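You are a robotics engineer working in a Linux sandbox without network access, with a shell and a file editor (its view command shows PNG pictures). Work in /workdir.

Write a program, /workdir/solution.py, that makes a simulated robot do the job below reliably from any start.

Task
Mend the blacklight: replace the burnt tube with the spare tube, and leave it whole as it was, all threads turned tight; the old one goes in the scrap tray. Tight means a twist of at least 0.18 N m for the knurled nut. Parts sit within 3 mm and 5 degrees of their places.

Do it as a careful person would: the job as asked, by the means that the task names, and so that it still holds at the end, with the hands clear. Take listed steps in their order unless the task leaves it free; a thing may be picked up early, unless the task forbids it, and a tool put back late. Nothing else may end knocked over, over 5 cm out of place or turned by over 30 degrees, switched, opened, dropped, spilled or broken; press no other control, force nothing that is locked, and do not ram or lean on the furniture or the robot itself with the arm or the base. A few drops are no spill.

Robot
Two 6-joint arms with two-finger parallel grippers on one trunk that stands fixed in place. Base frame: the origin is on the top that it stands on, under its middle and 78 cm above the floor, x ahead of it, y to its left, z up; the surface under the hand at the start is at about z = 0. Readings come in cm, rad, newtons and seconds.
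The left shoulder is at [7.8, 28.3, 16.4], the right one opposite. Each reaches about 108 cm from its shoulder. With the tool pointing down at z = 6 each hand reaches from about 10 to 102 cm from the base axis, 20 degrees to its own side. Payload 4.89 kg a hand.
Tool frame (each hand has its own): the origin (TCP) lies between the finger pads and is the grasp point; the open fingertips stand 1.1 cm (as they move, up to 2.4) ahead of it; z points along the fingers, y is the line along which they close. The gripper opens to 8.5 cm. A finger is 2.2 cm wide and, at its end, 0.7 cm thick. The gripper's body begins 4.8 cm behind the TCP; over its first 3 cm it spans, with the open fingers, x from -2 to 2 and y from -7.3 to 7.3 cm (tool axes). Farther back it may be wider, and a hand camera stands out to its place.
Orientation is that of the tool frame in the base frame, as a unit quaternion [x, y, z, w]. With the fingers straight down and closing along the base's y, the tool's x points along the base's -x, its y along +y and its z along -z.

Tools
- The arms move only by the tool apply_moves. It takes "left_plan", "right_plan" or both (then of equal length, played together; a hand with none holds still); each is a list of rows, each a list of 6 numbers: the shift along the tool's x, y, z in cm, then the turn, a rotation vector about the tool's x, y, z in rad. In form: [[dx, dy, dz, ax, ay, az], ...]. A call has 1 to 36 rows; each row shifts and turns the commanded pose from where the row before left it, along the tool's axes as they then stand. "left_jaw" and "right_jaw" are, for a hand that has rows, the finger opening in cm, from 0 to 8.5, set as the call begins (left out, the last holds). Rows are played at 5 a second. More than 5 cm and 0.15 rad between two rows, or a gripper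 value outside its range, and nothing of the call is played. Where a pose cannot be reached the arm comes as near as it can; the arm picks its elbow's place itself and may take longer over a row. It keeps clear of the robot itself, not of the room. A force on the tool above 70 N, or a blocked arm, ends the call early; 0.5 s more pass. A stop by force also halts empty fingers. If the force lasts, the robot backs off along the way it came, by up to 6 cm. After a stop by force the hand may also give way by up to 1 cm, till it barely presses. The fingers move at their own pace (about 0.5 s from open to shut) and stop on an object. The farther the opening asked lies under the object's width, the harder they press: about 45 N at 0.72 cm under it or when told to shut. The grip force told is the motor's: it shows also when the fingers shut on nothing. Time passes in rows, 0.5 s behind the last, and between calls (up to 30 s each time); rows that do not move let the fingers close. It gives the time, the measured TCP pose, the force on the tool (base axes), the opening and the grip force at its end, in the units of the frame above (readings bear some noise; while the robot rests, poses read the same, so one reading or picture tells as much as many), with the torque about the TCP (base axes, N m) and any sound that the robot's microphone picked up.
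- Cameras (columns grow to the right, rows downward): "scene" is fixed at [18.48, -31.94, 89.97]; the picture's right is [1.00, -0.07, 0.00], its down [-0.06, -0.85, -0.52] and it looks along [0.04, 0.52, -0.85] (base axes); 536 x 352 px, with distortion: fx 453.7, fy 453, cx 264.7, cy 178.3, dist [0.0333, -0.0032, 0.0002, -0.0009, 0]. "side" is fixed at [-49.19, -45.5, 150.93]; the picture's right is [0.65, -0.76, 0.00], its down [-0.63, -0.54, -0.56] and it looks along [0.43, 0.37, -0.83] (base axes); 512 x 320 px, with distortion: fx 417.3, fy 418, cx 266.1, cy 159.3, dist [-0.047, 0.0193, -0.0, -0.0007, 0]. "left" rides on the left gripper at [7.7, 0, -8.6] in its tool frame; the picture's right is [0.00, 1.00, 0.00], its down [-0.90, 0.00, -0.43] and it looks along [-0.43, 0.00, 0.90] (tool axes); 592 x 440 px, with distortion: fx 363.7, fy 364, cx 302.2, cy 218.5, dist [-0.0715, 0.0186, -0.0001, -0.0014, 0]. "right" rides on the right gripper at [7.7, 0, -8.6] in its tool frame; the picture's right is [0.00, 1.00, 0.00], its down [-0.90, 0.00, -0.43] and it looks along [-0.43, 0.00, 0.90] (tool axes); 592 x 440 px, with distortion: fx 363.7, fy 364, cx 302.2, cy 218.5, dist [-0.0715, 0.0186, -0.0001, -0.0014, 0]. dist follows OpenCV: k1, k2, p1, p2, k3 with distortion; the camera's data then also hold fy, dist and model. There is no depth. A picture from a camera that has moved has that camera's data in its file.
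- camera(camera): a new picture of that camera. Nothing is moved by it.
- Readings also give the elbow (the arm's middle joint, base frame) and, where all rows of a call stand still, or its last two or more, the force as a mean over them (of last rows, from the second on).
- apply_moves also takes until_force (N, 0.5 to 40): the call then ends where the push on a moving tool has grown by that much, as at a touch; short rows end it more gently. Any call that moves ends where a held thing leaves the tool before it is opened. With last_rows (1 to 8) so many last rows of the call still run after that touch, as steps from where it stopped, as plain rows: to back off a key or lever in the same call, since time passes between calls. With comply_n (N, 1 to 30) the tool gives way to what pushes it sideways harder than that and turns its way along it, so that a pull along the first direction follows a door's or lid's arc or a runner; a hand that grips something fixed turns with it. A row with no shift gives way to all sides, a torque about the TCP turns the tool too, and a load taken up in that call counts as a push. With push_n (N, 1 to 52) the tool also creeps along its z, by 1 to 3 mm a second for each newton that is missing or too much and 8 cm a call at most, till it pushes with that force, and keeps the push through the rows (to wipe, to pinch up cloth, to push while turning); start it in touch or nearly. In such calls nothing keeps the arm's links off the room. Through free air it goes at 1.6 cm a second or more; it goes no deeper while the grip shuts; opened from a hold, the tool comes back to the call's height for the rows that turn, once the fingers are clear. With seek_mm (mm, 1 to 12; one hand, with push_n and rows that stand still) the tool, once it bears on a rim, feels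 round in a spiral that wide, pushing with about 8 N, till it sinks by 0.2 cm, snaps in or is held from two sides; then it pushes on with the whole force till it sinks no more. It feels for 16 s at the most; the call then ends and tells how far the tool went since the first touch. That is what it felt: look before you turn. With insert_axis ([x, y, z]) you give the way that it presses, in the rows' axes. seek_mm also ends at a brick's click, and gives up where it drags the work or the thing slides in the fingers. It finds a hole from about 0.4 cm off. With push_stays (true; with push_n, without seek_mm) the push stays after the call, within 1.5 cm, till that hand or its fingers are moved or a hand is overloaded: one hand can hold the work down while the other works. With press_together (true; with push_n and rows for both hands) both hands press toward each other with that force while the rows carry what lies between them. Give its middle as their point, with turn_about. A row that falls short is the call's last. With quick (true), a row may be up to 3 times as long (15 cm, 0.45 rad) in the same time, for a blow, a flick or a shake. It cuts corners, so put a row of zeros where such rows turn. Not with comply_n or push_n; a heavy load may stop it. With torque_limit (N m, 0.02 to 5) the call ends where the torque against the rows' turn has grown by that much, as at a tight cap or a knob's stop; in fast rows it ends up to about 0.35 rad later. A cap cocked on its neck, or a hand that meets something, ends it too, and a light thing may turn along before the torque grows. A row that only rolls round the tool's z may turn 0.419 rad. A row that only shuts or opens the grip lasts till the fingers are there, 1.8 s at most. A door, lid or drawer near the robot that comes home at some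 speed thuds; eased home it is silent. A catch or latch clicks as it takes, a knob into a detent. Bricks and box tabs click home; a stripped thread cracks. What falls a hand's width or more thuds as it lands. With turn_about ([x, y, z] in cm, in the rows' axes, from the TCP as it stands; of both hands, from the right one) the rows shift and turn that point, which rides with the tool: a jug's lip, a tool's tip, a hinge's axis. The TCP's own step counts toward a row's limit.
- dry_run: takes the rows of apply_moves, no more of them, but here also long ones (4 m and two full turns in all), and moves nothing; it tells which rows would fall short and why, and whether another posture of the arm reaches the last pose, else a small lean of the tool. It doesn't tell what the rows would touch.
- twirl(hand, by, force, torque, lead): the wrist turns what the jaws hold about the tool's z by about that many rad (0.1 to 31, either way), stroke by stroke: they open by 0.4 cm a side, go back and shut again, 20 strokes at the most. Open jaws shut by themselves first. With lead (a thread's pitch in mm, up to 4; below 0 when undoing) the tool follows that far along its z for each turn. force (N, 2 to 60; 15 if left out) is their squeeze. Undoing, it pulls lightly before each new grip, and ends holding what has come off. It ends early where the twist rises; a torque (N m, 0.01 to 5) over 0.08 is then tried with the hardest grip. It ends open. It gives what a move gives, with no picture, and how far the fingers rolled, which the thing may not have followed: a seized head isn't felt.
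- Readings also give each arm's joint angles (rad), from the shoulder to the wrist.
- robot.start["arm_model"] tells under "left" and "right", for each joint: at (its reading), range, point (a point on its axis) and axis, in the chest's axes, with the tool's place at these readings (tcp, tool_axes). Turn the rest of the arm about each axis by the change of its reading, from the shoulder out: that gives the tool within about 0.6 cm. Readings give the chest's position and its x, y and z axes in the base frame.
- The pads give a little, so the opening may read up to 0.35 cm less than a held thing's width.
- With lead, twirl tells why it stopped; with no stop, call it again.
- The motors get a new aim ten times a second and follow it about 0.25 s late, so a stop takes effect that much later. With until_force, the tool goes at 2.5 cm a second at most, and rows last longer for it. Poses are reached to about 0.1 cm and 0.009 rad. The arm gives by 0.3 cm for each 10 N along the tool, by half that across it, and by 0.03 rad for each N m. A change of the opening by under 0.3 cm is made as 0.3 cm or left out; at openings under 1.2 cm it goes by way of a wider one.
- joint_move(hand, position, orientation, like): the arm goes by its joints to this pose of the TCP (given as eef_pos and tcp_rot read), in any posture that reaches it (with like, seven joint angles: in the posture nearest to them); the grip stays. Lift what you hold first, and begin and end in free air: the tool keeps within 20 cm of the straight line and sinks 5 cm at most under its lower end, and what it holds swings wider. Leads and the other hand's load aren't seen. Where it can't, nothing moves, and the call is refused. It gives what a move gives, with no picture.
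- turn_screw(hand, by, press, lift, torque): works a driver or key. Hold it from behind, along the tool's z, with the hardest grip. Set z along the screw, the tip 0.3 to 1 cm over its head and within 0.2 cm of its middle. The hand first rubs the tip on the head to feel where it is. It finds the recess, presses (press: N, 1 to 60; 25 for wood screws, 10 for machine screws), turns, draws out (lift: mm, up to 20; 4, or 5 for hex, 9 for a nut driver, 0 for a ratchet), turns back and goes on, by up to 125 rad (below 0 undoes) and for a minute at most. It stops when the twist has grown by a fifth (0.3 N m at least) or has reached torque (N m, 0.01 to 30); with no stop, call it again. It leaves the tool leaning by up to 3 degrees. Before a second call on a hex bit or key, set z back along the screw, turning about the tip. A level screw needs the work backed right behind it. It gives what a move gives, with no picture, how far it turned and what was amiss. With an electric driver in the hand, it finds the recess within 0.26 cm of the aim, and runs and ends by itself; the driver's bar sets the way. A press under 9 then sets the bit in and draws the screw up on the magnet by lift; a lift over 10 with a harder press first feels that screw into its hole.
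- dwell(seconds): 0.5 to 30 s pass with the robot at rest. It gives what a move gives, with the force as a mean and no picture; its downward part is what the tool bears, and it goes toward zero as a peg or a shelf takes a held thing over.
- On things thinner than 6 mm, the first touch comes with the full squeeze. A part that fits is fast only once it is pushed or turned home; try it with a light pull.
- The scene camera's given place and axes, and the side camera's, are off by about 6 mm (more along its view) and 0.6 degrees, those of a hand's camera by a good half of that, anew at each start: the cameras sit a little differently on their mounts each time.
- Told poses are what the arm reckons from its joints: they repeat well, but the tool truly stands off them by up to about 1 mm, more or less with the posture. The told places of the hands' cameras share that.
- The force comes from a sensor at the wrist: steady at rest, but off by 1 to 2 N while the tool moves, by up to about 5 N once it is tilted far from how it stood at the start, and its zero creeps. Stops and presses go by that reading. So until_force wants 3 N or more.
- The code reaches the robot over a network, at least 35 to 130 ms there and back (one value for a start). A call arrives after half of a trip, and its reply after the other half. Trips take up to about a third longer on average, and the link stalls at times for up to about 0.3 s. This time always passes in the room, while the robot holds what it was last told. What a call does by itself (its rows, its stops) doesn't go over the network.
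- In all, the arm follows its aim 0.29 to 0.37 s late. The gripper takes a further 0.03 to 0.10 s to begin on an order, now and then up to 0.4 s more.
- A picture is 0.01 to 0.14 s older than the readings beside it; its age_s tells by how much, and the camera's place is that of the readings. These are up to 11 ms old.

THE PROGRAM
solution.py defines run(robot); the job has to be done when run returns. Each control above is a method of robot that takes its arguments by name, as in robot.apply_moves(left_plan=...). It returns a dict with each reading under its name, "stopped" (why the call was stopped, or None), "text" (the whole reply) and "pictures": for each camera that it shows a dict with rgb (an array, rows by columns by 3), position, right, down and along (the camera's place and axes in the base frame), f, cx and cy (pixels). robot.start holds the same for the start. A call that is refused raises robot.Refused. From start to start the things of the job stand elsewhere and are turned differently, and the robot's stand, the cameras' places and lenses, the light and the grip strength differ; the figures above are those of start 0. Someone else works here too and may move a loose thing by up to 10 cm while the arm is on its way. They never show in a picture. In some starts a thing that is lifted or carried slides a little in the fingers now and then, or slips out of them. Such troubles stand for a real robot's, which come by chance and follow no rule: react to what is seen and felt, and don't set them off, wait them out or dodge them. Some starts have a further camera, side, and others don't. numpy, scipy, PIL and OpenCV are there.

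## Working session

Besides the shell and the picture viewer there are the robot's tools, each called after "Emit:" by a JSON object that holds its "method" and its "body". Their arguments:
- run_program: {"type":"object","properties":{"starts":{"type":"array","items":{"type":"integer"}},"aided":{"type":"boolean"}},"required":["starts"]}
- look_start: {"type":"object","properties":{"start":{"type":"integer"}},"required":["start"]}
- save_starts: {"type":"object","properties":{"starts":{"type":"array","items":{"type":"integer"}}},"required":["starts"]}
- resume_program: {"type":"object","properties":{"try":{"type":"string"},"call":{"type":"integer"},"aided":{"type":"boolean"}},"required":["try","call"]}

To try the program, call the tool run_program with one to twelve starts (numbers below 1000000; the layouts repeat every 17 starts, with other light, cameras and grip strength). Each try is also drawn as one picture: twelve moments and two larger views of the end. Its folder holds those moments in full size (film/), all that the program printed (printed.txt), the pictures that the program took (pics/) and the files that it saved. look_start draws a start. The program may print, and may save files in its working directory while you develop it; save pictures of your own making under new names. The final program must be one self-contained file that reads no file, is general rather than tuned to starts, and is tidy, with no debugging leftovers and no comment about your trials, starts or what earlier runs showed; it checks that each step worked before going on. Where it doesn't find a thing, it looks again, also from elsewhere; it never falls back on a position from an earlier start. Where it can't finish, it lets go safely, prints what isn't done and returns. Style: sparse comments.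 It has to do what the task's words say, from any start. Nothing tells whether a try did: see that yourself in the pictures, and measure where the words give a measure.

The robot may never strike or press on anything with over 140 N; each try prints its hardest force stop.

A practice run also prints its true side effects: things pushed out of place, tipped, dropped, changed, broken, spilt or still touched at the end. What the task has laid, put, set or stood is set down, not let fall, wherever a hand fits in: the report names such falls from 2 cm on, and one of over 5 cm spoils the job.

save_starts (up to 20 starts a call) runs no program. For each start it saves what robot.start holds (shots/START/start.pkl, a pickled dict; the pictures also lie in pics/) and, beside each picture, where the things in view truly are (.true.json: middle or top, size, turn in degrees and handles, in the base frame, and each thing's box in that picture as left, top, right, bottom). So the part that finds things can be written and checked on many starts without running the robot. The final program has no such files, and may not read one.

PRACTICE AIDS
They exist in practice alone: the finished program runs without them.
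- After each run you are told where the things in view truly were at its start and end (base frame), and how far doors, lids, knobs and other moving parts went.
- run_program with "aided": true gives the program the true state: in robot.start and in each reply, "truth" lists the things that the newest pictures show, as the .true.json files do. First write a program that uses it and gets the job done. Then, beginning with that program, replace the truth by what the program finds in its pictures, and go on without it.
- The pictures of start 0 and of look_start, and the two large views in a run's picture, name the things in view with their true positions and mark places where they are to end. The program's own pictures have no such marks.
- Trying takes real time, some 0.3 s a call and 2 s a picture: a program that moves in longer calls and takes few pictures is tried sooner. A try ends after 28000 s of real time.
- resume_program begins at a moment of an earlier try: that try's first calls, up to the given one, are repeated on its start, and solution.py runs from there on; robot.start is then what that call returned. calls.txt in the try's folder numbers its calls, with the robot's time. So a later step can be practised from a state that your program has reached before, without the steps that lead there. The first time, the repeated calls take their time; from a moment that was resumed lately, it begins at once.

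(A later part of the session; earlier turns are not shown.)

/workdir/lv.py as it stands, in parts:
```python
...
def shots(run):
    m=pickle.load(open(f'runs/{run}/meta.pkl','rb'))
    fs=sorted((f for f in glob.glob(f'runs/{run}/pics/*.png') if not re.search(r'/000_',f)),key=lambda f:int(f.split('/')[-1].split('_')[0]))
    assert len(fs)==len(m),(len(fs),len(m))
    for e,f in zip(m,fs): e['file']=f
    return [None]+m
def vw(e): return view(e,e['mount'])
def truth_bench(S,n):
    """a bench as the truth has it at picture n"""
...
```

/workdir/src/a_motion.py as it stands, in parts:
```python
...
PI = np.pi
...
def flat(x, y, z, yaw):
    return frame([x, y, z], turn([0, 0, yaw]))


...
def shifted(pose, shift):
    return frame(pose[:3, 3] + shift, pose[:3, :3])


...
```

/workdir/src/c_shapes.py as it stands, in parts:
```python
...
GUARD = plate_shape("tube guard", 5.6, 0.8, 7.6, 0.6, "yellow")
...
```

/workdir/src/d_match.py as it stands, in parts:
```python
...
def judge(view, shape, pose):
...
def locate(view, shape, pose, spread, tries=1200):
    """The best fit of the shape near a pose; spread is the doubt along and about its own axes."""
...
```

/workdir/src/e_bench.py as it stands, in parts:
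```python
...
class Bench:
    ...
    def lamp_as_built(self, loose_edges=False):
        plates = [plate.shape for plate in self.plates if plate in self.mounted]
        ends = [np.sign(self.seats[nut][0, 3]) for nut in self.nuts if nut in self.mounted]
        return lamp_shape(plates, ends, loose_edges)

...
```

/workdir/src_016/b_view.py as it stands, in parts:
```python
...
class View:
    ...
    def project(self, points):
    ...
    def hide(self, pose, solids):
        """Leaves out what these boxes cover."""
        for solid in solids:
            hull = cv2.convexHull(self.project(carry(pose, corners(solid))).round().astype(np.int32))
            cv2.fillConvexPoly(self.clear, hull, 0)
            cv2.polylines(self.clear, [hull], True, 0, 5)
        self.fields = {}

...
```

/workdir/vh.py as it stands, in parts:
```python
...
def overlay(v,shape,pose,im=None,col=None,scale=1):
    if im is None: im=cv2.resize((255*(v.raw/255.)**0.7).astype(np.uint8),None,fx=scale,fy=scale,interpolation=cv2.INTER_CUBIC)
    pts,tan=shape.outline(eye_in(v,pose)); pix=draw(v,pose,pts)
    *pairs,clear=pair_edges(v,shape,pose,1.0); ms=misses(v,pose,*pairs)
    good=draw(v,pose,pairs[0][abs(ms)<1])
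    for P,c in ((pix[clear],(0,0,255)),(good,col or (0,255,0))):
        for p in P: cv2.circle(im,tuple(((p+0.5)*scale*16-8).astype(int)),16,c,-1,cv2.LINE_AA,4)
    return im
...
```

```bash
cd /workdir && awk '$1>=332 && $1<=380' runs/019_start4/log.txt | cut -c1-190
```

```text
 332.0    mv r [17.95 -0.06 13.98] y-90 e[-0.01 -0.   -0.02] F[-0.6  0.  -0.6] T[-0.01 -0.09  0.  ] o1.88 g0.1  
 332.0 lamp blacklight #44 ok e0.95 c0.96 s0.51 at [17.93 -0.26  0.  ] y-90.2 t0.0 ERR [-0.07 -0.16  0.  ] -0.2 tt0
 332.0 seated? spare tube #44 ok e0.71 c0.81 s1.00 at [17.91 -0.25  3.37] y-89.9 t0.4 ERR [-0.09 -0.15  0.17] 0.1 tt0 rel [-0.01 -0.01  0.17]
 332.0 STEP put the tube guard back
 332.0 grasp tube guard right 0.001 6.600 [-2.5  -0.    1.85]
 334.7    mv r [27.38 -2.35 13.99] y-91 e[ 0.01 -0.   -0.01] F[ 0.05 -0.19  0.13] T[ 0.01 -0.1  -0.02] o6.6 g0.0  
 334.7 track tube guard #45 ok e0.82 c0.99 s1.00 at [27.4   0.13  2.1 ] y-90.6 t0.0 ERR [ 0.   -0.07  0.  ] 0.4 tt0
 336.6    mv r [27.38 -2.42  6.91] y-91 e[ 0.   -0.04 -0.03] F[-1.2  0.   0.3] T[ 0.   -0.17  0.01] o6.6 g0.1  
 338.9    mv r [27.4  -2.38  3.92] y-91 e[ 0.02 -0.01 -0.02] F[-1.  -0.2  0.5] T[ 0.02 -0.14  0.01] o6.6 g0.1  
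 340.3    mv r [27.39 -2.39  3.94] y-91 e[ 0.01 -0.02 -0.  ] F[-1.04  0.12  0.66] T[-0.1  -0.14 -0.01] o5.6 g17.3  
 341.4    mv r [27.39 -2.38  6.23] y-91 e[ 0.01 -0.   -0.01] F[-1.2  0.4 -0.3] T[-0.06 -0.18 -0.02] o5.6 g17.0  
 341.4 hold tube guard #46 ok e0.74 c0.98 s0.57 at [27.4   0.08  4.32] y-90.5 t0.5 ERR [-0.   -0.12 -0.08] 0.5 tt0 rel [-2.46  0.02  1.92]
 343.5    mv r [17.9  -2.74 11.03] y-90 e[-0.02 -0.01  0.03] F[-0.7 -0.5  0. ] T[ 0.06 -0.11 -0.01] o5.6 g16.6  
 343.5 hold tube guard #47 ok e0.75 c0.98 s0.58 at [17.88 -0.26  9.04] y-90.2 t0.7 ERR [-0.02 -0.16 -0.16] -0.2 tt0 rel [-2.46  0.06  1.98]
 343.5 lamp blacklight #47 ok e0.86 c0.81 s0.24 at [17.93 -0.22  0.  ] y-90.2 t0.0 ERR [-0.07 -0.12  0.  ] -0.2 tt0
 345.2    mv r [18.04 -2.68 10.75] y-90 e[0.04 0.03 0.01] F[-0.9  0.1  0.1] T[-0.03 -0.14 -0.01] o5.6 g17.2  
 345.2 hold tube guard #48 ok e0.76 c0.98 s0.57 at [17.99 -0.15  8.86] y-90.1 t0.5 ERR [-0.01 -0.15 -0.14] -0.1 tt1 rel [-2.52  0.01  1.92]
 345.2 lamp blacklight #48 ok e0.85 c0.77 s0.21 at [17.94 -0.23  0.  ] y-90.1 t0.0 ERR [-0.06 -0.13  0.  ] -0.1 tt0
 346.9    mv r [17.9  -2.76 10.75] y-90 e[-0.03  0.01  0.04] F[-0.8 -0.1  0.2] T[ 0.01 -0.11  0.  ] o5.6 g17.6  
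 346.9 hold tube guard #49 ok e0.73 c0.98 s0.58 at [17.87 -0.25  8.78] y-90.2 t0.2 ERR [-0.03 -0.15 -0.12] -0.2 tt1 rel [-2.5   0.07  1.95]
 346.9 lamp blacklight #49 ok e0.77 c0.79 s0.26 at [17.93 -0.09  0.  ] y-90.1 t0.0 ERR [-0.07  0.01  0.  ] -0.1 tt0
 348.6    mv r [18.01 -2.59 10.72] y-90 e[ 0.01  0.02 -0.  ] F[-0.85  0.    0.08] T[-0.01 -0.11 -0.02] o5.6 g17.8  
 348.6 hold tube guard #50 ok e0.75 c0.98 s0.57 at [17.96 -0.08  8.79] y-90.2 t0.1 ERR [-0.04 -0.08 -0.11] -0.2 tt1 rel [-2.51  0.04  1.96]
 348.6 lamp blacklight #50 ok e0.87 c0.78 s0.21 at [17.93 -0.24  0.  ] y-90.1 t0.0 ERR [-0.07 -0.14  0.  ] -0.1 tt0
 350.3    mv r [17.98 -2.78 10.7 ] y-90 e[ 0.01 -0.01 -0.03] F[-0.49  0.    0.05] T[-0.01 -0.08 -0.02] o5.6 g17.6  
 350.3 hold tube guard #51 ok e0.76 c0.98 s0.57 at [17.95 -0.27  8.8 ] y-90.2 t0.1 ERR [-0.05 -0.07 -0.1 ] -0.2 tt1 rel [-2.48  0.02  1.95]
 350.3 lamp blacklight #51 ok e0.74 c0.77 s0.26 at [17.94 -0.1   0.  ] y-90.1 t0.0 ERR [-0.06  0.    0.  ] -0.1 tt0
 352.0    mv r [17.99 -2.59 10.68] y-90 e[ 0.02  0.01 -0.04] F[-0.7 -0.1 -0.6] T[ 0.   -0.11  0.  ] o5.6 g17.3  
 353.7    mv r [17.95 -2.64  9.81] y-90 e[-0.02 -0.04  0.  ] F[-0.6 -0.8 -0.5] T[ 0.04 -0.04 -0.03] o5.6 g17.0 STOP stopped in row 5 (right hand): the force on the tool changed by as much as
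 353.7 hold tube guard #52 ok e0.74 c0.98 s0.57 at [17.95 -0.14  7.94] y-90.1 t0.2 ERR [-0.05 -0.14 -0.06] -0.1 tt1 rel [-2.44  0.02  1.9 ]
 353.7 CAUGHT tube guard
 355.1    mv r [17.96 -2.66 11.02] y-90 e[-0.01 -0.05  0.  ] F[-0.7  0.  -0.2] T[-0.02 -0.12 -0.02] o5.6 g17.3  
 356.5    mv r [17.97 -2.48 10.98] y-90 e[-0.04  0.01 -0.  ] F[-0.4  0.2  0. ] T[-0.03 -0.07 -0.03] o5.6 g17.2  
 356.5 hold tube guard #53 ok e0.75 c0.98 s0.57 at [17.94  0.03  9.08] y-90.2 t0.1 ERR [-0.06 -0.07 -0.12] -0.2 tt1 rel [-2.5   0.07  1.92]
 356.5 lamp blacklight #53 ok e0.84 c0.78 s0.19 at [17.93 -0.24  0.  ] y-90.1 t0.0 ERR [-0.07 -0.14  0.  ] -0.1 tt0
 358.2    mv r [18.06 -2.7  10.65] y-90 e[ 0.   -0.   -0.04] F[-0.5  0.4  0.1] T[-0.06 -0.07 -0.01] o5.6 g17.2  
 358.2 hold tube guard #54 ok e0.73 c0.98 s0.57 at [18.03 -0.2   8.77] y-90.1 t0.2 ERR [-0.07 -0.1  -0.13] -0.1 tt1 rel [-2.48  0.03  1.94]
 358.2 lamp blacklight #54 ok e0.89 c0.77 s0.23 at [17.95 -0.24  0.  ] y-90.1 t0.0 ERR [-0.05 -0.14  0.  ] -0.1 tt0
 360.3    mv r [18.03 -2.7   9.22] y-90 e[-0.02 -0.   -0.01] F[-1.9 -0.1  0.1] T[-0.15 -0.02 -0.09] o5.6 g17.7  
 360.3 hold tube guard #55 ok e0.73 c0.98 s0.55 at [17.99 -0.21  7.39] y-89.9 t0.3 ERR [-0.01 -0.11 -0.01] 0.1 tt1 rel [-2.47  0.05  1.86]
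 363.4    mv r [17.99 -2.7   6.82] y-90 e[-0.06 -0.   -0.  ] F[-0.9  0.6  1.2] T[-0.17 -0.1  -0.02] o5.6 g17.0 STOP stopped in row 10 (right hand): the force on the tool changed by as much a
 363.4 hold tube guard #56 ok e0.84 c0.98 s0.57 at [17.96 -0.22  5.  ] y-89.9 t0.1 ERR [-0.04 -0.12  0.  ] 0.1 tt0 rel [-2.47  0.09  1.84]
 364.8    mv r [17.99 -2.7   6.81] y-90 e[-0.05 -0.   -0.01] F[-0.51  0.49  0.48] T[-0.04 -0.07 -0.01] o6.64 g0.2  
 366.5    mv r [18.07 -2.69 14.03] y-90 e[0.02 0.02 0.02] F[-0.7  0.1  0. ] T[ 0.   -0.11 -0.02] o6.64 g0.1  
 366.5 lamp blacklight #57 ok e0.99 c0.81 s1.00 at [17.92 -0.2   0.  ] y-90.1 t0.0 ERR [-0.08 -0.1   0.  ] -0.1 tt0
 366.5 seated? tube guard #57 ok e0.79 c0.99 s1.00 at [17.94 -0.21  5.02] y-89.8 t0.3 ERR [-0.06 -0.11  0.02] 0.2 tt0 rel [0.01 0.02 0.02]
 366.5 STEP put the filter pane back
 366.5 grasp filter pane right 0.001 6.000 [-2.5  -0.    1.92]
 368.9    mv r [27.34 -2.44 13.96] y-91 e[ 0.02 -0.   -0.03] F[-0.12  0.36  0.04] T[-0.03 -0.12 -0.03] o6.04 g0.0  
 368.9 track filter pane #58 ok e0.87 c0.98 s1.00 at [27.36  0.02  1.25] y-90.7 t0.0 ERR [-0.04 -0.08 -0.05] 0.3 tt0
 370.8    mv r [27.31 -2.46  6.18] y-91 e[-0.01  0.01  0.01] F[-0.9  0.1  0. ] T[-0.03 -0.13  0.  ] o6.0 g0.0  
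 373.1    mv r [27.32 -2.44  3.11] y-91 e[-0.01  0.03 -0.05] F[-0.8  0.3  0.2] T[-0.05 -0.12  0.01] o6.04 g0.0  
 374.4    mv r [27.32 -2.44  3.1 ] y-91 e[-0.    0.02 -0.04] F[-0.92  0.14  0.4 ] T[-0.08 -0.11  0.01] o5.0 g18.1  
 375.8    mv r [27.31 -2.49  6.3 ] y-91 e[-0.01 -0.02 -0.04] F[-0.5 -0.1 -1.1] T[-0.01 -0.08 -0.01] o5.0 g17.9  
 375.8 hold filter pane #59 ok e0.83 c0.97 s0.56 at [27.31  0.01  4.3 ] y-90.8 t0.8 ERR [ 0.01 -0.09 -0.1 ] 0.2 tt0 rel [-2.48  0.04  2.04]
 377.7    mv r [17.93 -2.77 11.15] y-90 e[-0.02 -0.06 -0.  ] F[-0.2  0.8  0.1] T[-0.11 -0.03 -0.01] o4.6 g0.0 STOP stopped in row 5 (right hand): the held thing left the tool; the commanded 
 377.7 SLIP
```

```bash
cd /workdir && cat > t38.py <<'E'
from lv import *
S=shots('019_start4'); ims=[]
for n in (48,49):
    e=S[n]; v=vw(e); b=truth_bench(S,n); 
    g=b.plates[0]; m=locate(v,GUARD,shifted(g.pose,[0,-.15,-.1]),[.2,.2,.2,.01,.02,.01]); 
    v.hide(m.pose,GUARD.bulk)
    b.mounted={b.spare}
    sh=b.lamp_as_built()
    for dy in (-0.23,-0.09):
        p=flat(17.93,dy,0,-PI/2); j=judge(v,sh,p); print(n,dy,j.edges,j.shown,j.score)
    ims.append(overlay(v,sh,flat(17.93,-0.23,0,-PI/2),scale=2)[:, 200:1000])
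cv2.imwrite('v/a.png',np.hstack(ims))
E
python3 t38.py
```

```text
48 -0.23 0.84417160566322 0.21468926553672316 0.15637158318926772
48 -0.09 0.4986320838760765 0.20212765957446807 0.08023523222244364
49 -0.23 0.7163658049155435 0.22598870056497175 0.1396295169678522
49 -0.09 0.7565795807161363 0.2553191489361702 0.16928493314670812
```

View /workdir/v/a.png

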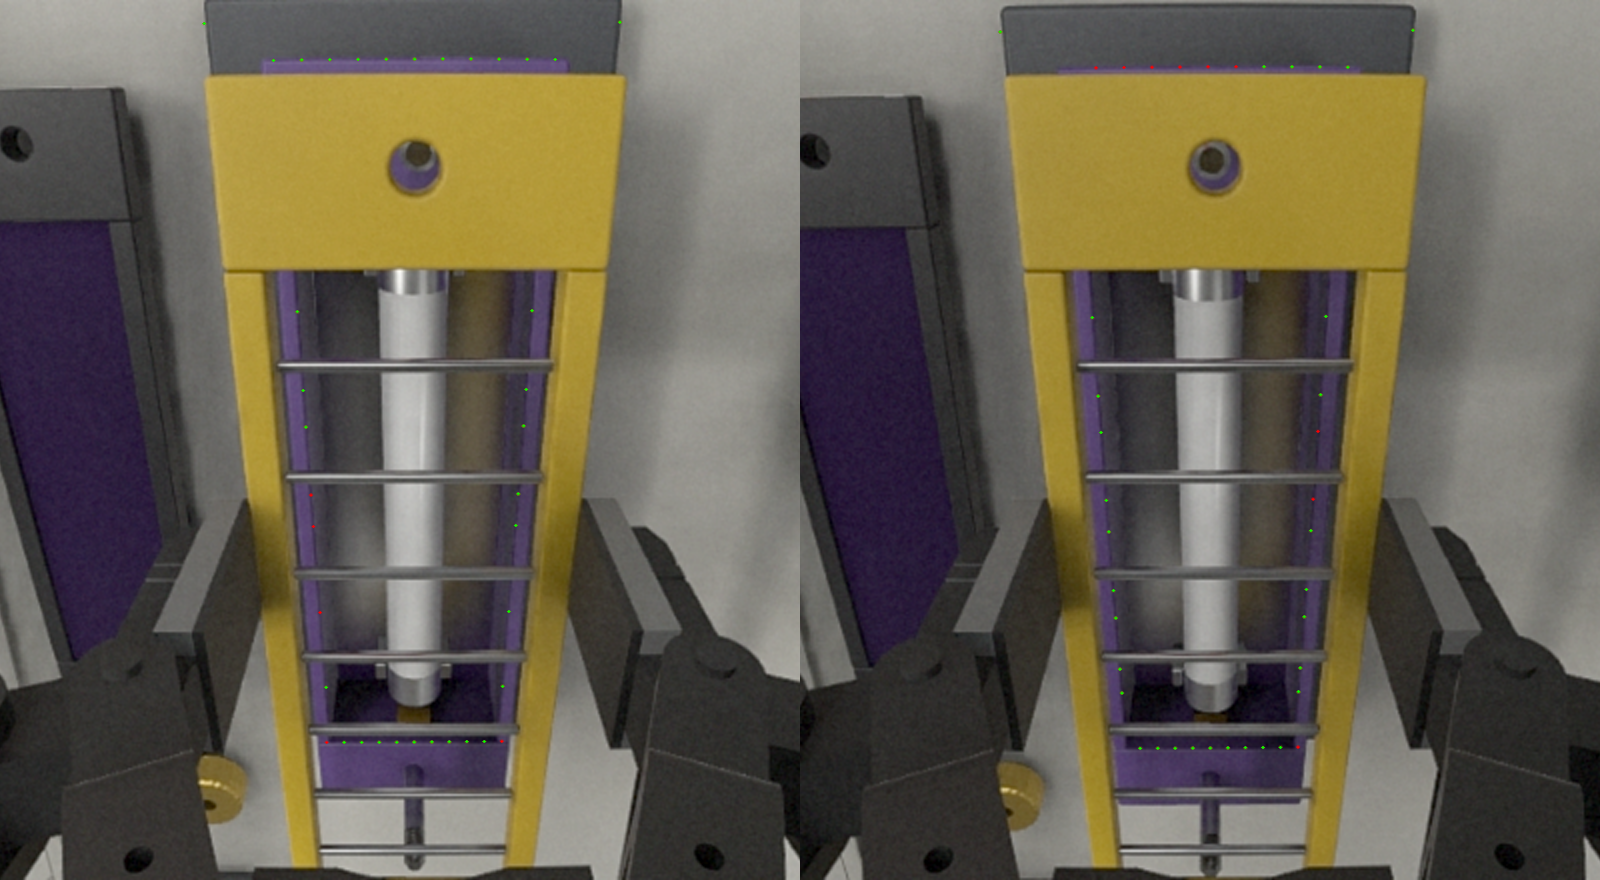

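```bash
cd /workdir && awk '$1>=378 && $1<=432' runs/019_start11/log.txt | grep -v grasp| cut -c1-130 | sed 's/  */ /g'; awk '$1>=372 && $1<=412' runs/019_start2/log.txt | grep -v " mv "| cut -c1-130 | sed 's/  */ /g'
```

```text
 379.0 mv r [18.03 -2.52 14. ] y-90 e[-0.04 0.02 0. ] F[-0.1 0.4 -0.1] T[-0.06 0. -0.01] o6.64 g0.1 
 379.0 lamp blacklight #55 ok e0.97 c0.81 s1.00 at [18.05 -0. 0. ] y-90.1 t0.0 ERR [ 0.05 -0. 0. ] -0.1 tt0
 379.0 seated? tube guard #55 ok e0.78 c0.99 s1.00 at [18.09 0.01 5.06] y-90.1 t0.7 ERR [-0.01 0.01 0.06] -0.1 tt0 rel [-0.02 
 379.0 STEP put the filter pane back
 381.6 mv r [27.78 -2.54 13.98] y-91 e[-0.01 0.02 -0.02] F[-0.47 0.05 0.13] T[-0.01 -0.15 0.01] o6.04 g0.0 
 381.6 track filter pane #56 ok e0.81 c0.98 s1.00 at [27.87 -0.05 1.25] y-90.5 t0.0 ERR [ 0.07 -0.05 -0.05] -0.5 tt0
 383.5 mv r [27.8 -2.49 6.21] y-91 e[-0.04 0.04 0.03] F[-0.4 0.2 0.8] T[-0.03 -0.05 0. ] o6.04 g0.1 
 385.8 mv r [27.83 -2.48 3.15] y-91 e[-0.01 0.05 -0.01] F[-0.6 0.1 0.5] T[-0.03 -0.08 0.01] o6.0 g0.0 
 387.1 mv r [27.81 -2.48 3.14] y-91 e[-0.03 0.04 -0.02] F[-0.5 0.2 0.66] T[-0.07 -0.06 -0.01] o5.0 g18.9 
 388.5 mv r [27.83 -2.47 6.31] y-91 e[-0.01 0.04 -0.04] F[-0.4 0.6 -0.7] T[-0.13 -0.05 -0.01] o5.0 g18.5 
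 388.5 hold filter pane #57 ok e0.81 c0.97 s0.58 at [27.89 -0.05 4.22] y-90.4 t0.5 ERR [ 0.09 -0.05 -0.18] -0.4 tt0 rel [-2.46 -0
 390.9 mv r [17.99 -2.48 11.22] y-90 e[-0.02 0. -0.03] F[-0.9 0.5 -0.8] T[-0.08 -0.11 0. ] o5.0 g17.9 
 390.9 hold filter pane #58 ok e0.80 c0.98 s0.58 at [18.05 -0.04 9.29] y-90.0 t0.5 ERR [ 0.05 -0.04 -0.01] -0.0 tt0 rel [-2.42 -0
 390.9 lamp blacklight #58 ok e0.68 c0.56 s0.27 at [18.05 0.14 0. ] y-90.1 t0.0 ERR [0.05 0.14 0. ] -0.1 tt0
 392.5 mv r [18.04 -2.36 10.8 ] y-90 e[ 0.03 -0.03 0.01] F[-1.3 0.7 -0.7] T[-0.13 -0.16 0. ] o5.0 g18.6 
 392.5 hold filter pane #59 ok e0.75 c0.98 s0.58 at [18.08 0.07 8.87] y-89.9 t0.8 ERR [ 0.08 -0.03 -0.03] 0.1 tt1 rel [-2.36 -0.
 392.5 lamp blacklight #59 ok e0.87 c0.57 s0.43 at [18.07 0.14 0. ] y-90.1 t0.0 ERR [0.07 0.14 0. ] -0.1 tt0
 394.2 mv r [18.02 -2.21 10.79] y-91 e[ 0.03 0.01 -0.01] F[-0.77 0.2 -0.69] T[-0.01 -0.08 0.01] o5.0 g18.3 
 394.2 hold filter pane #60 ok e0.76 c0.98 s0.58 at [18.11 0.2 8.85] y-90.3 t0.1 ERR [ 0.01 0. -0.05] -0.3 tt0 rel [-2.42 -0
 394.2 lamp blacklight #60 ok e0.96 c0.56 s0.38 at [18.08 0.14 0. ] y-90.2 t0.0 ERR [0.08 0.14 0. ] -0.2 tt0
 396.3 mv r [18.02 -2.28 9.97] y-91 e[ 0.03 -0.06 0. ] F[-0.2 -0.9 0.4] T[-0.09 -0.05 0.05] o5.0 g18.7 STOP stopped in row
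 396.3 hold filter pane #61 ok e0.82 c0.98 s0.58 at [18.08 0.12 7.93] y-90.3 t0.3 ERR [ 0.08 0.02 -0.17] -0.3 tt0 rel [-2.34 -0
 396.3 CAUGHT filter pane
 397.7 mv r [18. -2.26 11.3 ] y-91 e[ 0.01 -0.03 0.04] F[-0.9 0.2 -0.7] T[-0.06 -0.11 0. ] o5.0 g18.8 
 399.1 mv r [17.94 -2.22 11.22] y-90 e[ 0.01 -0.04 0.04] F[-0.5 0.3 -1. ] T[-0.07 -0.06 -0.01] o5.0 g18.2 
 399.1 hold filter pane #62 ok e0.81 c0.98 s0.58 at [18. 0.19 9.3 ] y-89.9 t0.6 ERR [ 0. -0.01 -0. ] 0.1 tt1 rel [-2.36 -0.
 399.1 lamp blacklight #62 ok e0.76 c0.56 s0.28 at [18.08 0.14 0. ] y-90.2 t0.0 ERR [0.08 0.14 0. ] -0.2 tt0
 400.8 mv r [17.96 -2.2 10.75] y-91 e[ 0.02 -0.02 -0.01] F[-0.9 0.4 -0.6] T[-0.07 -0.11 0.01] o5.0 g18.7 
 400.8 hold filter pane #63 ok e0.71 c0.98 s0.58 at [18.01 0.17 8.67] y-90.4 t0.2 ERR [ 0.01 -0.03 -0.13] -0.4 tt0 rel [-2.35 -0
 400.8 lamp blacklight #63 ok e0.89 c0.55 s0.50 at [18.06 0.14 0. ] y-90.1 t0.0 ERR [0.06 0.14 0. ] -0.1 tt0
 402.5 mv r [17.95 -2.21 10.91] y-90 e[ 0.01 -0.03 -0.02] F[-0.8 0.33 -0.6 ] T[-0.1 -0.12 0. ] o5.0 g19.1 
 402.5 hold filter pane #64 ok e0.78 c0.98 s0.58 at [18. 0.2 8.9] y-90.0 t0.3 ERR [ 0.1 -0. -0.1] 0.0 tt0 rel [-2.37 -0.04 2.
 402.5 lamp blacklight #64 ok e0.87 c0.56 s0.40 at [18.06 0.14 0. ] y-90.1 t0.0 ERR [0.06 0.14 0. ] -0.1 tt0
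 404.6 mv r [17.97 -2.25 10.05] y-90 e[ 0.03 -0.07 0. ] F[-0.9 0.5 -0.8] T[-0.07 -0.12 0.01] o5.0 g18.5 STOP stopped in row
 404.6 hold filter pane #65 ok e0.83 c0.98 s0.58 at [18. 0.14 7.99] y-90.0 t0.3 ERR [ 0. -0.06 -0.11] 0.0 tt0 rel [-2.32 -0.
 404.6 CAUGHT filter pane
 406.0 mv r [17.88 -2.19 11.23] y-90 e[-0.05 -0.01 -0.03] F[-0.6 0.8 -0.7] T[-0.14 -0.08 0. ] o5.0 g18.2 
 407.5 mv r [17.97 -2.13 11.19] y-90 e[ 0.03 -0.03 -0.01] F[-0.4 0.5 -0.7] T[-0.11 -0.06 0. ] o5.0 g18.6 
 407.5 hold filter pane #66 ok e0.81 c0.98 s0.55 at [18.06 0.31 9.25] y-89.8 t1.0 ERR [ 0.06 0.01 -0.05] 0.2 tt1 rel [-2.41 -0.
 407.5 lamp blacklight #66 ok e0.88 c0.56 s0.23 at [18.11 0.14 0. ] y-90.2 t0.0 ERR [0.11 0.14 0. ] -0.2 tt0
 409.2 mv r [17.95 -2.17 10.77] y-91 e[ 0.02 -0.01 -0.05] F[-0.8 0.6 -0.6] T[-0.12 -0.11 0.01] o5.0 g18.7 
 409.2 hold filter pane #67 ok e0.82 c0.98 s0.55 at [18.03 0.24 8.83] y-90.6 t0.7 ERR [ 0.03 0.04 -0.07] 0.4 tt1 rel [-2.42 -0.
 409.2 lamp blacklight #67 ok e0.93 c0.55 s0.45 at [18.06 0.14 0. ] y-90.2 t0.0 ERR [0.06 0.14 0. ] -0.2 tt0
 410.9 mv r [17.95 -2.15 10.83] y-91 e[ 0.02 -0.01 -0.04] F[-0.95 0.13 -0.28] T[-0.04 -0.15 0.01] o5.0 g18.9 
 410.9 hold filter pane #68 ok e0.83 c0.98 s0.55 at [18.05 0.22 8.85] y-90.5 t0.2 ERR [ 0.05 0.02 -0.05] 0.5 tt1 rel [-2.41 -0.
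 410.9 lamp blacklight #68 ok e0.82 c0.55 s0.67 at [18.09 0.11 0. ] y-90.1 t0.0 ERR [0.09 0.11 0. ] -0.1 tt0
 413.0 mv r [17.98 -2.19 10.02] y-91 e[ 0.05 -0.05 0. ] F[-1. -1.5 1.5] T[ 0.08 -0.07 0.05] o5.0 g18.6 STOP stopped in row
 413.0 hold filter pane #69 ok e0.85 c0.98 s0.55 at [18.05 0.2 8.02] y-90.5 t0.3 ERR [ 0.05 0. -0.08] -0.5 tt0 rel [-2.39 -0
 413.0 CAUGHT filter pane
 414.4 mv r [17.93 -2.18 11.19] y-91 e[-0. -0.03 -0.01] F[-1.1 0. -1. ] T[-0.02 -0.15 0. ] o5.0 g17.9 
 415.8 mv r [18. -2.26 11.15] y-90 e[-0.01 0.02 -0.01] F[-0.9 0.6 -0.6] T[-0.1 -0.12 0.01] o5.0 g19.1 
 415.8 hold filter pane #70 ok e0.83 c0.98 s0.55 at [18.1 0.1 9.22] y-90.0 t0.0 ERR [ 0.1 -0. 0.02] -0.0 tt1 rel [-2.43 -0
 415.8 lamp blacklight #70 ok e0.96 c0.55 s0.52 at [18.09 -0.01 0. ] y-90.2 t0.0 ERR [ 0.09 -0.01 0. ] -0.2 tt0
 417.5 mv r [17.97 -2.45 10.76] y-90 e[-0.03 -0. -0.02] F[-0.6 0.9 -0.7] T[-0.13 -0.06 0.02] o5.0 g18.9 
 417.5 hold filter pane #71 ok e0.85 c0.98 s0.54 at [18.08 -0.07 8.79] y-90.0 t0.4 ERR [ 0.08 0.03 -0.11] -0.0 tt1 rel [-2.43 -0
 417.5 lamp blacklight #71 ok e0.98 c0.50 s0.75 at [18.08 0.01 0. ] y-90.1 t0.0 ERR [0.08 0.01 0. ] -0.1 tt0
 419.7 mv r [18.03 -2.4 9.35] y-90 e[0.02 0.04 0.01] F[-0.6 0.4 -0.9] T[-0.08 -0.07 0.02] o5.0 g18.3 
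 419.7 hold filter pane #72 ok e0.87 c0.98 s0.55 at [18.09 -0.05 7.31] y-90.0 t0.5 ERR [ 0.09 -0.05 -0.09] -0.0 tt1 rel [-2.44 -0
 422.4 mv r [18.02 -2.39 7.75] y-90 e[ 0.01 0.05 -0. ] F[-1.4 0.1 1.1] T[-0.11 -0.14 0.04] o5.0 g18.4 STOP stopped in row
 422.4 hold filter pane #73 ok e0.83 c0.98 s0.55 at [18.08 -0.03 5.68] y-90.0 t0.2 ERR [ 0.08 -0.03 -0.22] -0.0 tt0 rel [-2.47 -0
 424.2 mv r [18.01 -2.39 7.75] y-90 e[ 0. 0.04 -0. ] F[-1.17 0.17 0.88] T[-0.02 -0.16 0.02] o6.04 g0.1 
 425.9 mv r [18.02 -2.33 14.78] y-90 e[0.01 0.02 0.02] F[-0.3 0.2 0. ] T[-0.02 -0.03 0.01] o6.04 g0.1 
 425.9 lamp blacklight #74 ok e0.95 c0.74 s1.00 at [18.08 -0.02 0. ] y-90.1 t0.0 ERR [ 0.08 -0.02 0. ] -0.1 tt0
 425.9 seated? filter pane #74 ok e0.82 c0.98 s1.00 at [18.1 -0.03 5.7 ] y-90.0 t0.5 ERR [ 0.1 -0.03 -0.2 ] 0.0 tt0 rel [ 0.01 
 425.9 STEP put the lamp bezel back
 428.5 mv r [27.81 -2.48 14.01] y-91 e[0.01 0.04 0.01] F[-0.04 0.55 0.13] T[-0.07 -0.04 0.01] o5.44 g0.1 
 428.5 track lamp bezel #75 ok e0.77 c0.99 s1.00 at [27.86 0.04 0.4 ] y-90.2 t0.0 ERR [0.06 0.04 0. ] -0.2 tt0
 430.4 mv r [27.83 -2.44 5.49] y-90 e[-0.02 0.01 0.02] F[-0.7 0.1 0.6] T[-0.02 -0.09 0.01] o5.44 g0.0 
 372.5 hold tube guard #56 ok e0.81 c0.98 s0.60 at [17.81 5.01 5.02] y-90.0 t0.1 ERR [-0.09 0.01 0.02] 0.0 tt0 rel [-2.44 0.0
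 375.6 lamp blacklight #57 ok e0.99 c0.81 s1.00 at [17.86 4.97 0. ] y-90.0 t0.0 ERR [-0.04 -0.03 0. ] 0.0 tt0
 375.6 seated? tube guard #57 ok e0.78 c0.99 s1.00 at [17.82 5. 5.08] y-90.0 t0.5 ERR [-0.08 0. 0.08] -0.0 tt0 rel [-0.03 
 375.6 STEP put the filter pane back
 375.6 grasp filter pane right 0.001 6.000 [-2.5 -0. 1.92]
 378.0 track filter pane #58 ok e0.83 c0.98 s1.00 at [27.47 4.75 1.25] y-90.6 t0.0 ERR [-0.03 -0.05 -0.05] -0.6 tt0
 384.9 hold filter pane #59 ok e0.85 c0.98 s0.60 at [27.36 4.74 4.34] y-90.9 t0.1 ERR [-0.04 0.04 -0.06] 0.1 tt0 rel [-2.45 0.
 387.0 hold filter pane #60 ok e0.79 c0.98 s0.60 at [17.86 4.96 9.24] y-89.9 t0.5 ERR [-0.04 0.06 -0.06] 0.1 tt0 rel [-2.44 0.
 387.0 lamp blacklight #60 ok e1.00 c0.57 s0.27 at [17.84 4.99 0. ] y-90.0 t0.0 ERR [-0.06 -0.01 0. ] -0.0 tt0
 388.6 hold filter pane #61 ok e0.74 c0.98 s0.60 at [17.88 5. 8.81] y-89.8 t0.4 ERR [-0.02 -0. -0.09] 0.2 tt0 rel [-2.43 0.
 388.6 lamp blacklight #61 ok e0.87 c0.57 s0.60 at [17.85 5.1 0. ] y-90.1 t0.0 ERR [-0.05 0.1 0. ] -0.1 tt0
 390.3 hold filter pane #62 ok e0.73 c0.98 s0.60 at [17.83 5.1 8.84] y-90.4 t0.1 ERR [-0.07 -0. -0.06] -0.4 tt0 rel [-2.42 0
 390.3 lamp blacklight #62 ok e0.81 c0.57 s0.62 at [17.86 5.09 0. ] y-90.1 t0.0 ERR [-0.04 0.09 0. ] -0.1 tt0
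 392.2 hold filter pane #63 ok e0.81 c0.98 s0.60 at [17.84 5.1 7.98] y-90.3 t0.1 ERR [-0.06 -0. -0.12] -0.3 tt0 rel [-2.42 0
 392.2 CAUGHT filter pane
 395.1 hold filter pane #64 ok e0.78 c0.98 s0.60 at [17.84 5.16 9.18] y-89.9 t0.4 ERR [-0.06 -0.04 -0.02] 0.1 tt0 rel [-2.45 0.
 395.1 lamp blacklight #64 ok e0.75 c0.56 s0.35 at [17.87 5.11 0. ] y-90.1 t0.0 ERR [-0.03 0.11 0. ] -0.1 tt0
 396.7 hold filter pane #65 ok e0.76 c0.98 s0.60 at [17.84 5.17 8.81] y-90.3 t0.2 ERR [-0.06 -0.03 -0.09] -0.3 tt0 rel [-2.47 0
 396.7 lamp blacklight #65 ok e0.94 c0.56 s0.33 at [17.85 5.11 0. ] y-90.1 t0.0 ERR [-0.05 0.11 0. ] -0.1 tt0
 398.7 hold filter pane #66 ok e0.84 c0.98 s0.60 at [17.85 5.13 7.96] y-90.2 t0.2 ERR [-0.05 0.03 -0.14] -0.2 tt0 rel [-2.43 0
 398.7 CAUGHT filter pane
 401.5 hold filter pane #67 ok e0.75 c0.98 s0.60 at [17.89 5. 9.18] y-90.0 t0.7 ERR [-0.11 0. -0.12] 0.0 tt0 rel [-2.43 0.
 401.5 lamp blacklight #67 ok e0.84 c0.56 s0.40 at [17.82 5. 0. ] y-89.9 t0.0 ERR [-0.08 0. 0. ] 0.1 tt0
 403.2 hold filter pane #68 ok e0.76 c0.98 s0.60 at [17.88 4.9 8.92] y-89.8 t0.5 ERR [-0.02 0. 0.02] 0.2 tt1 rel [-2.44 0.
 403.2 lamp blacklight #68 ok e0.96 c0.58 s0.43 at [17.86 4.99 0. ] y-90.0 t0.0 ERR [-0.04 -0.01 0. ] -0.0 tt0
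 404.9 hold filter pane #69 ok e0.80 c0.98 s0.60 at [17.89 4.9 8.78] y-90.3 t0.5 ERR [-0.11 -0. -0.12] -0.3 tt1 rel [-2.44 0
 404.9 lamp blacklight #69 ok e0.95 c0.57 s0.60 at [17.86 4.99 0. ] y-90.1 t0.0 ERR [-0.04 -0.01 0. ] -0.1 tt0
 406.9 hold filter pane #70 ok e0.82 c0.98 s0.60 at [17.86 4.91 7.3 ] y-90.2 t0.5 ERR [-0.04 0.01 -0.1 ] -0.2 tt1 rel [-2.44 0
 409.5 hold filter pane #71 ok e0.81 c0.98 s0.60 at [17.88 4.96 5.75] y-90.3 t0.2 ERR [-0.02 0.06 -0.15] -0.3 tt0 rel [-2.49 0
```

```bash
cd /workdir && grep -n "above\|over 70\|9[0-9] N" runs/019_start4/log.txt | cut -c1-220 | head; grep -n -i "stopped by\|force stop" runs/019_start4/calls.txt | head -3; awk '$1>=498 && $1<=522' runs/019_start4/log.txt | cut -c1-200 | sed 's/  */ /g'
```

```text
334: 511.0    mv r [  8.18 -10.42   2.82] y90 e[-0.01  0.01  0.  ] F[-0.2  0.2  1. ] T[-0.03 -0.05 -0.01] o4.48 g0.4 STOP stops so far: 1, the hardest at 96 N | stopped in row 4 (right hand): the force on the too
336: 520.2    mv r [ 14.11 -13.24  26.  ] y-0 e[ 0.09 -0.03  0.  ] F[-0.7  0.4 -0.2] T[-0.06 -0.09 -0.02] o8.53 g0.1  stops so far: 1, the hardest at 96 N
339: 527.1    mv r [  5.52 -12.7   14.1 ] y88 e[-0.   -0.01  0.08] F[-0.87  0.89 -0.11] T[-0.04 -0.08  0.  ] o6.04 g0.1  stops so far: 1, the hardest at 96 N
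341: 529.0    mv r [  5.58 -12.67   5.44] y88 e[ 0.02 -0.01  0.06] F[-0.5  0.7  0.4] T[-0.09 -0.07  0.  ] o6.04 g0.0  stops so far: 1, the hardest at 96 N
342: 531.3    mv r [  5.54 -12.64   2.34] y88 e[-0.01  0.02 -0.02] F[-0.8  0.6  0.7] T[-0.09 -0.09  0.01] o6.04 g0.0  stops so far: 1, the hardest at 96 N
343: 532.6    mv r [  5.53 -12.65   2.35] y88 e[-0.02  0.01 -0.01] F[-0.67  0.41  1.12] T[-0.05 -0.07  0.  ] o5.0 g18.1  stops so far: 1, the hardest at 96 N
344: 534.0    mv r [  5.54 -12.69   6.36] y88 e[-0.01 -0.03  0.  ] F[-0.5  0.2 -0.9] T[ 0.   -0.09 -0.01] o5.0 g18.5  stops so far: 1, the hardest at 96 N
346: 540.4    mv r [29.7  -4.95 11.14] y-90 e[ 0.03  0.01 -0.04] F[-0.7  0.5 -1.4] T[-0.1  -0.11 -0.01] o5.0 g18.3  stops so far: 1, the hardest at 96 N
349: 545.0    mv r [26.1  -2.28 40.97] y-0 e[ 0.08 -0.02 -0.02] F[-1.02  0.24 -0.4 ] T[-0.08 -0.14  0.  ] o5.0 g17.9  stops so far: 1, the hardest at 96 N
352: 556.4    mv r [  8.15 -10.97   6.87] y90 e[-0.04 -0.05 -0.03] F[-0.9 -0.3 -1.3] T[ 0.07 -0.11  0.02] o5.0 g17.7  stops so far: 1, the hardest at 96 N
 498.7 mv r [26.09 -1.53 41.03] y0 e[0.07 0.06 0.02] F[-0.99 0.02 -0.39] T[-0.01 -0.12 -0.01] o5.0 g18.0 
 498.7 search blacklight #82 ok e0.60 c0.95 s1.00 at [29.66 -2.25 0. ] y90.3 t0.0 ERR [11.66 -2.15 0. ] 0.3 tt0
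 503.0 mv r [26.09 -1.53 41.03] y0 e[0.06 0.05 0.02] F[-0.55 0.26 -1.06] T[-0.03 -0.11 0. ] o5.0 g18.1 
 503.0 RELAY filter pane
 507.9 mv r [ 8.16 -10.78 6.44] y90 e[-0. -0.03 0.03] F[-0.1 0. -0.9] T[ 0.04 -0.01 0. ] o5.0 g17.9 
 507.9 hold filter pane #83 ok e0.64 c0.80 s0.55 at [ 8.18 -13.52 4.56] y90.3 t0.1 ERR [-0.02 -0.22 0.66] 0.3 tt7 rel [-2.75 0.03 1.89]
 509.7 mv r [ 8.2 -10.45 3.59] y90 e[ 0.01 -0.02 0.07] F[-0.2 0.2 1.1] T[-0.17 -0.1 0.04] o5.0 g18.1 
 511.0 mv r [ 8.18 -10.42 2.82] y90 e[-0.01 0.01 0. ] F[-0.2 0.2 1. ] T[-0.03 -0.05 -0.01] o4.48 g0.4 STOP stops so far: 1, the hardest at 96 N | stopped in row 4 (right hand): the force on
 511.0 SLIP
 520.2 mv r [ 14.11 -13.24 26. ] y-0 e[ 0.09 -0.03 0. ] F[-0.7 0.4 -0.2] T[-0.06 -0.09 -0.02] o8.53 g0.1 stops so far: 1, the hardest at 96 N
 520.2 search filter pane #84 ok e0.76 c0.98 s1.00 at [ 5.44 -15.19 0.45] y88.1 t0.0 ERR [-0.06 -0.09 -0.05] 0.1 tt0
 520.2 grasp filter pane right 0.311 6.000 [-2.5 -0. 1.92]
```

```bash
cd /workdir && awk '$1>=512 && $1<=662' runs/019_start2/log.txt | cut -c1-170 | sed 's/  */ /g; s/ e\[.*\] F/ F/; s/ T\[[^]]*\]//' | head -90
```

```text
 512.1 mv r [17.93 13.93 15.64] y-164 F[ 0.9 -0.5 0. ] o3.55 g0.1 
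 512.1 lamp blacklight #84 ok e0.84 c0.83 s0.91 at [17.89 4.97 0. ] y-90.0 t0.0 ERR [-0.01 0.07 0. ] 0.0 tt0
 512.1 seated? knurled nut/U #84 ok e0.82 c0.97 s1.00 at [17.81 13.98 8.01] y-90.0 t0.0 ERR [-0.09 0.08 0.11] -0.0 tt0 rel [-0.01 -0.07 0.11]
 512.1 STEP screw a nut on tight
 512.1 grasp knurled nut right 0.031 3.700 [ 0. -0. 1.87]
 515.3 mv r [ 33.53 -12.59 13.92] y-107 F[ 0.97 -0.8 -0.1 ] o3.55 g0.0 
 515.3 track knurled nut/U #85 ok e0.82 c0.97 s1.00 at [ 33.33 -12.79 0.8 ] y0.0 t0.0 ERR [-0.07 0.01 0. ] 0.0 tt0
 518.4 mv r [ 33.52 -12.71 5.66] y-107 F[ 0.3 -0.2 0.3] o3.55 g0.0 
 520.7 mv r [ 33.52 -12.63 2.62] y-107 F[ 0.1 -0.5 0.5] o3.55 g0.1 
 522.0 mv r [ 33.52 -12.63 2.62] y-107 F[ 0.42 -0.45 0.51] o2.53 g17.7 
 523.4 mv r [ 33.49 -12.64 6.65] y-107 F[ 0.2 -0.3 -1.4] o2.53 g18.0 
 523.4 hold knurled nut/U #86 ok e0.72 c0.97 s0.65 at [ 33.32 -12.77 4.78] y-107.9 t0.1 ERR [-0.08 0.03 -0.02] -0.0 tt0 rel [0.09 0.07 1.87]
 526.5 mv r [17.88 -4.04 11.33] y39 F[ 1.2 -0.4 0.1] o2.21 g0.0 STOP stopped in row 11 (right hand): the held thing left the
 526.5 SLIP
 528.7 mv r [18.85 -3.98 25.97] y0 F[-0.09 -0.76 0.16] o8.51 g0.0 
 528.7 search knurled nut/U #87 ok e0.63 c0.97 s1.00 at [22.49 -2.83 1.6 ] y0.0 t0.0 ERR [-0.01 -0.03 -0.1 ] -0.0 tt180
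 528.7 grasp knurled nut right 0.157 3.700 [ 0. -0. 1.87]
 562.5 mv r [22.44 -2.79 13.99] y-180 F[ 1.45 0.29 -0.5 ] o3.76 g0.1 
 562.5 track knurled nut/U #88 BAD e0.46 c0.74 s1.00 at [22.47 -2.78 1.6 ] y0.0 t0.0 ERR [-0.03 0.02 -0.1 ] -0.0 tt180
 568.1 mv r [23.46 -2.77 25.98] y0 F[ 0.5 -0.75 0.11] o8.51 g0.1 
 568.1 search knurled nut/U #89 ok e0.65 c0.97 s1.00 at [23.44 -2.76 5.12] y0.0 t0.0 ERR [0.94 0.04 3.42] -0.0 tt180
 568.1 grasp knurled nut right 0.094 3.700 [ 0. -0. 1.87]
 589.9 mv r [23.45 -2.73 14. ] y-144 F[ 1.6 -0.17 0.05] o3.76 g0.1 
 589.9 track knurled nut/T #90 BAD e0.29 c0.94 s1.00 at [21.24 -3.42 5.9 ] y4.2 t0.0 ERR [-1.26 -0.62 4.2 ] -0.0 tt180
 595.2 mv r [24.41 -2.74 26.01] y-0 F[ 0.44 -0.61 0.3 ] o8.51 g0.0 
 595.2 search knurled nut/I #91 ok e0.50 c0.97 s1.00 at [22.31 -2.77 1.6 ] y0.0 t0.0 ERR [-0.19 0.03 -0.1 ] -0.0 tt180
 595.2 grasp knurled nut right 1.394 3.700 [-0. -0. 2.19]
 605.0 mv r [25.02 -2.8 10.38] y0 F[ 1.2 0.4 -1.2] o3.68 g0.0 
 605.0 track knurled nut/I #92 ok e0.58 c0.74 s1.00 at [22.59 -2.78 1.92] y0.0 t0.0 ERR [0.09 0.02 0.22] -0.0 tt180
 606.7 mv r [24.12 -2.79 6.89] y0 F[ 0.9 -0.3 -1.2] o3.68 g0.1 
 609.0 mv r [23.25 -2.79 3.99] y0 F[ 1.1 -0.1 -1.7] o3.68 g0.1 
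 610.5 mv r [23.25 -2.79 3.99] y-0 F[ 0.98 -0.4 -1.3 ] o2.56 g17.8 
 612.3 mv r [23.23 -2.78 11.59] y-0 F[ 0.7 -0.3 -2.9] o2.56 g17.1 
 612.3 hold knurled nut/I #93 ok e0.65 c0.74 s0.76 at [22.57 -2.79 9.44] y-0.0 t0.2 ERR [0.07 0.01 0.14] -0.0 tt180 rel [-0. 0. 2.25]
 612.3 TURN UP knurled nut 2 0.850
 622.9 mv r [ 26.94 -10.37 6.95] y135 F[ 2. 0.6 -2.4] o2.56 g17.5 
 622.9 hold knurled nut/I #94 ok e0.59 c0.74 s0.79 at [25.55 -9.01 5.36] y135.1 t66.1 ERR [-0.15 0.09 -0.04] -0.0 tt114 rel [ 0.09 -0.04 2.58]
 625.9 mv r [ 27.25 -10.58 4.16] y135 F[ 1.4 0.3 -1.4] o2.56 g17.7 
 627.5 mv r [ 27.24 -10.54 3.09] y135 F[ 1.6 -0.3 -2.5] o2.53 g17.0 STOP stopped in row 5 (right hand): the force on the tool 
 628.7 mv r [ 27.23 -10.55 3.07] y135 F[ 1.75 -0.24 -2.07] o3.68 g0.4 
 630.8 mv r [ 28.79 -12.15 13.96] y135 F[ 2. -0.3 -2.1] o3.68 g0.0 
 630.8 track knurled nut/T #95 ok e0.53 c0.88 s1.00 at [ 25.66 -10.28 1.3 ] y143.4 t0.0 ERR [-0.14 0.02 0. ] -0.0 tt90
 630.8 grasp knurled nut right 1.181 3.700 [ 0. -0. 1.37]
 635.3 mv r [ 25.66 -10.23 14. ] y143 F[ 1.12 -0.6 -0.14] o3.68 g0.0 
 635.3 track knurled nut/T #96 ok e0.75 c0.98 s1.00 at [ 25.76 -10.32 1.3 ] y136.4 t0.0 ERR [-0.04 -0.02 0. ] 0.0 tt90
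 637.1 mv r [ 25.69 -10.31 5.65] y136 F[0.2 0.2 0.5] o3.68 g0.1 
 639.5 mv r [ 25.78 -10.31 2.69] y136 F[ 0.7 -0.1 0.2] o3.68 g0.0 
 640.8 mv r [ 25.77 -10.31 2.68] y136 F[ 0.63 -0.21 0.29] o2.56 g16.9 
 642.1 mv r [ 25.74 -10.28 6.71] y136 F[ 0.9 0. -1. ] o2.27 g0.1 STOP stopped in row 3 (right hand): the held thing left 
 642.1 SLIP
 646.1 mv r [ 26.75 -10.17 26.02] y0 F[ 0.82 -0.54 -0.23] o8.51 g0.1 
 646.1 search knurled nut/I #97 ok e0.67 c0.97 s1.00 at [23.49 -8.75 0.8 ] y0.0 t0.0 ERR [-0.11 0.05 0. ] 0.0 tt180
 646.1 grasp knurled nut right 0.160 3.700 [-0. -0. 2.51]
 656.9 mv r [ 25.11 -13.85 8.72] y-72 F[ 2.1 -0.1 0.6] o3.71 g0.0 
 656.9 track knurled nut/I #98 BAD e0.63 c0.61 s1.00 at [23.43 -8.65 0.8 ] y0.0 t0.0 ERR [-0.17 0.15 0. ] 0.0 tt180
 661.6 mv r [24.48 -8.62 26.06] y0 F[ 0.29 -0.12 -0.2 ] o8.51 g0.2 
 661.6 search knurled nut/I #99 ok e0.64 c0.97 s1.00 at [23.55 -8.74 0.8 ] y0.0 t0.0 ERR [-0.05 0.06 0. ] 0.0 tt180
 661.6 grasp knurled nut right 0.160 3.700 [-0. -0. 2.51]
```

```bash
cd /workdir && cat > pv.py <<'E'
# pv.py RUN n n n : montage of program pictures
from lv import *
S=shots(sys.argv[1]); ims=[]
for n in map(int,sys.argv[2:]):
    im=(255*(cv2.imread(S[n]['file'])/255.)**0.75).astype(np.uint8); cv2.putText(im,str(n),(5,20),0,0.7,(0,0,255),2); ims.append(im)
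while len(ims)%3 and len(ims)>3: ims.append(0*ims[0])
k=min(3,len(ims))
cv2.imwrite('v/a.png',np.vstack([np.hstack(ims[i:i+k]) for i in range(0,len(ims),k)]))
E
python3 pv.py 019_start4 82 83 84; sed -n 334p runs/019_start4/log.txt | cut -c1-300; grep -n "511\.\|509\.7" runs/019_start4/calls.txt | cut -c1-600
```

```text
 511.0    mv r [  8.18 -10.42   2.82] y90 e[-0.01  0.01  0.  ] F[-0.2  0.2  1. ] T[-0.03 -0.05 -0.01] o4.48 g0.4 STOP stops so far: 1, the hardest at 96 N | stopped in row 4 (right hand): the force on the too
328:328 509.7 s apply_moves
329:329 511.0 s apply_moves
330:330 511.1 s dry_run
```

View /workdir/v/a.png

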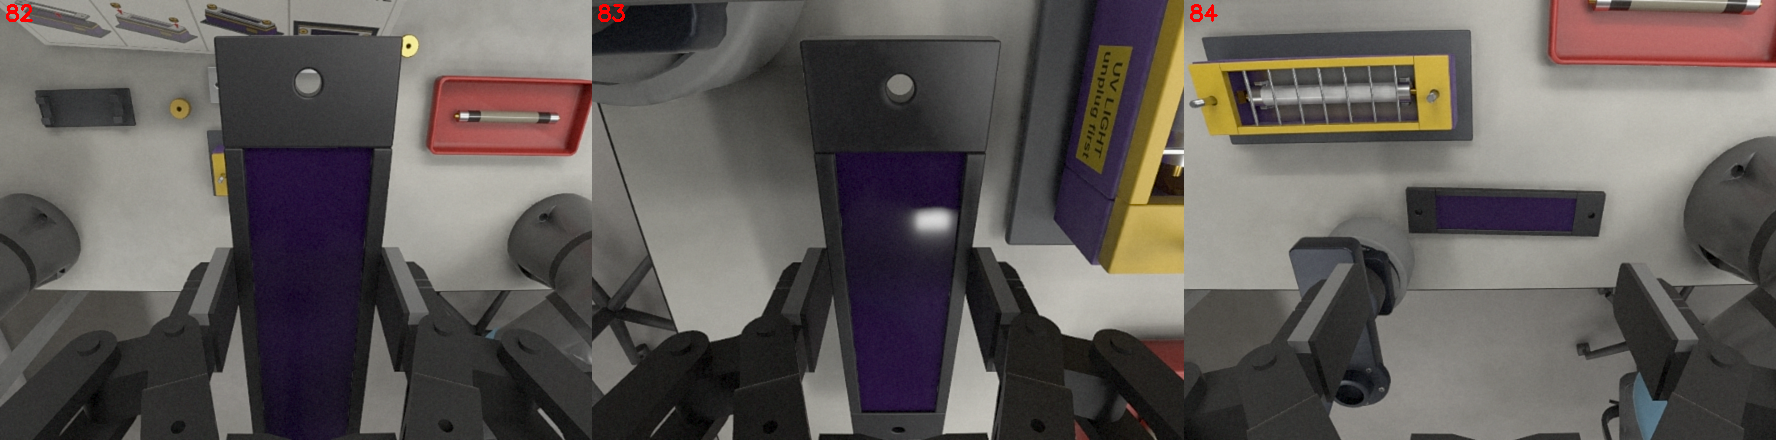

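```bash
cd /workdir && cat > pz.py <<'E'
# pz.py RUN name n n n : zoom on the thing in program pictures
from lv import *
S=shots(sys.argv[1]); ims=[]; near=np.array(eval(sys.argv[2]),float)
for n in map(int,sys.argv[3:]):
    e=S[n]; v=vw(e); c=v.project(near).astype(int); r=60
    im=cv2.copyMakeBorder(cv2.imread(e['file']),r,r,r,r,0)[max(c[1],0):c[1]+2*r,max(c[0],0):c[0]+2*r]
    im=cv2.resize(im,(360,360),interpolation=cv2.INTER_CUBIC); cv2.putText(im,str(n),(5,20),0,0.7,(0,0,255),2); ims.append(im)
while len(ims)%4 and len(ims)>4: ims.append(0*ims[0])
k=min(4,len(ims))
cv2.imwrite('v/a.png',np.vstack([np.hstack(ims[i:i+k]) for i in range(0,len(ims),k)]))
E
python3 pz.py 019_start2 "(23,-2.8,1.7)" 87 88 90 92; cp v/a.png v/b.png;  python3 pz.py 019_start2 "(23.6,-8.8,0.8)" 98 100 105 106; python3 -c "
import cv2,numpy as np; cv2.imwrite('v/a.png',np.vstack([cv2.imread('v/b.png'),cv2.imread('v/a.png')]))"
```

```text
(no output)
```

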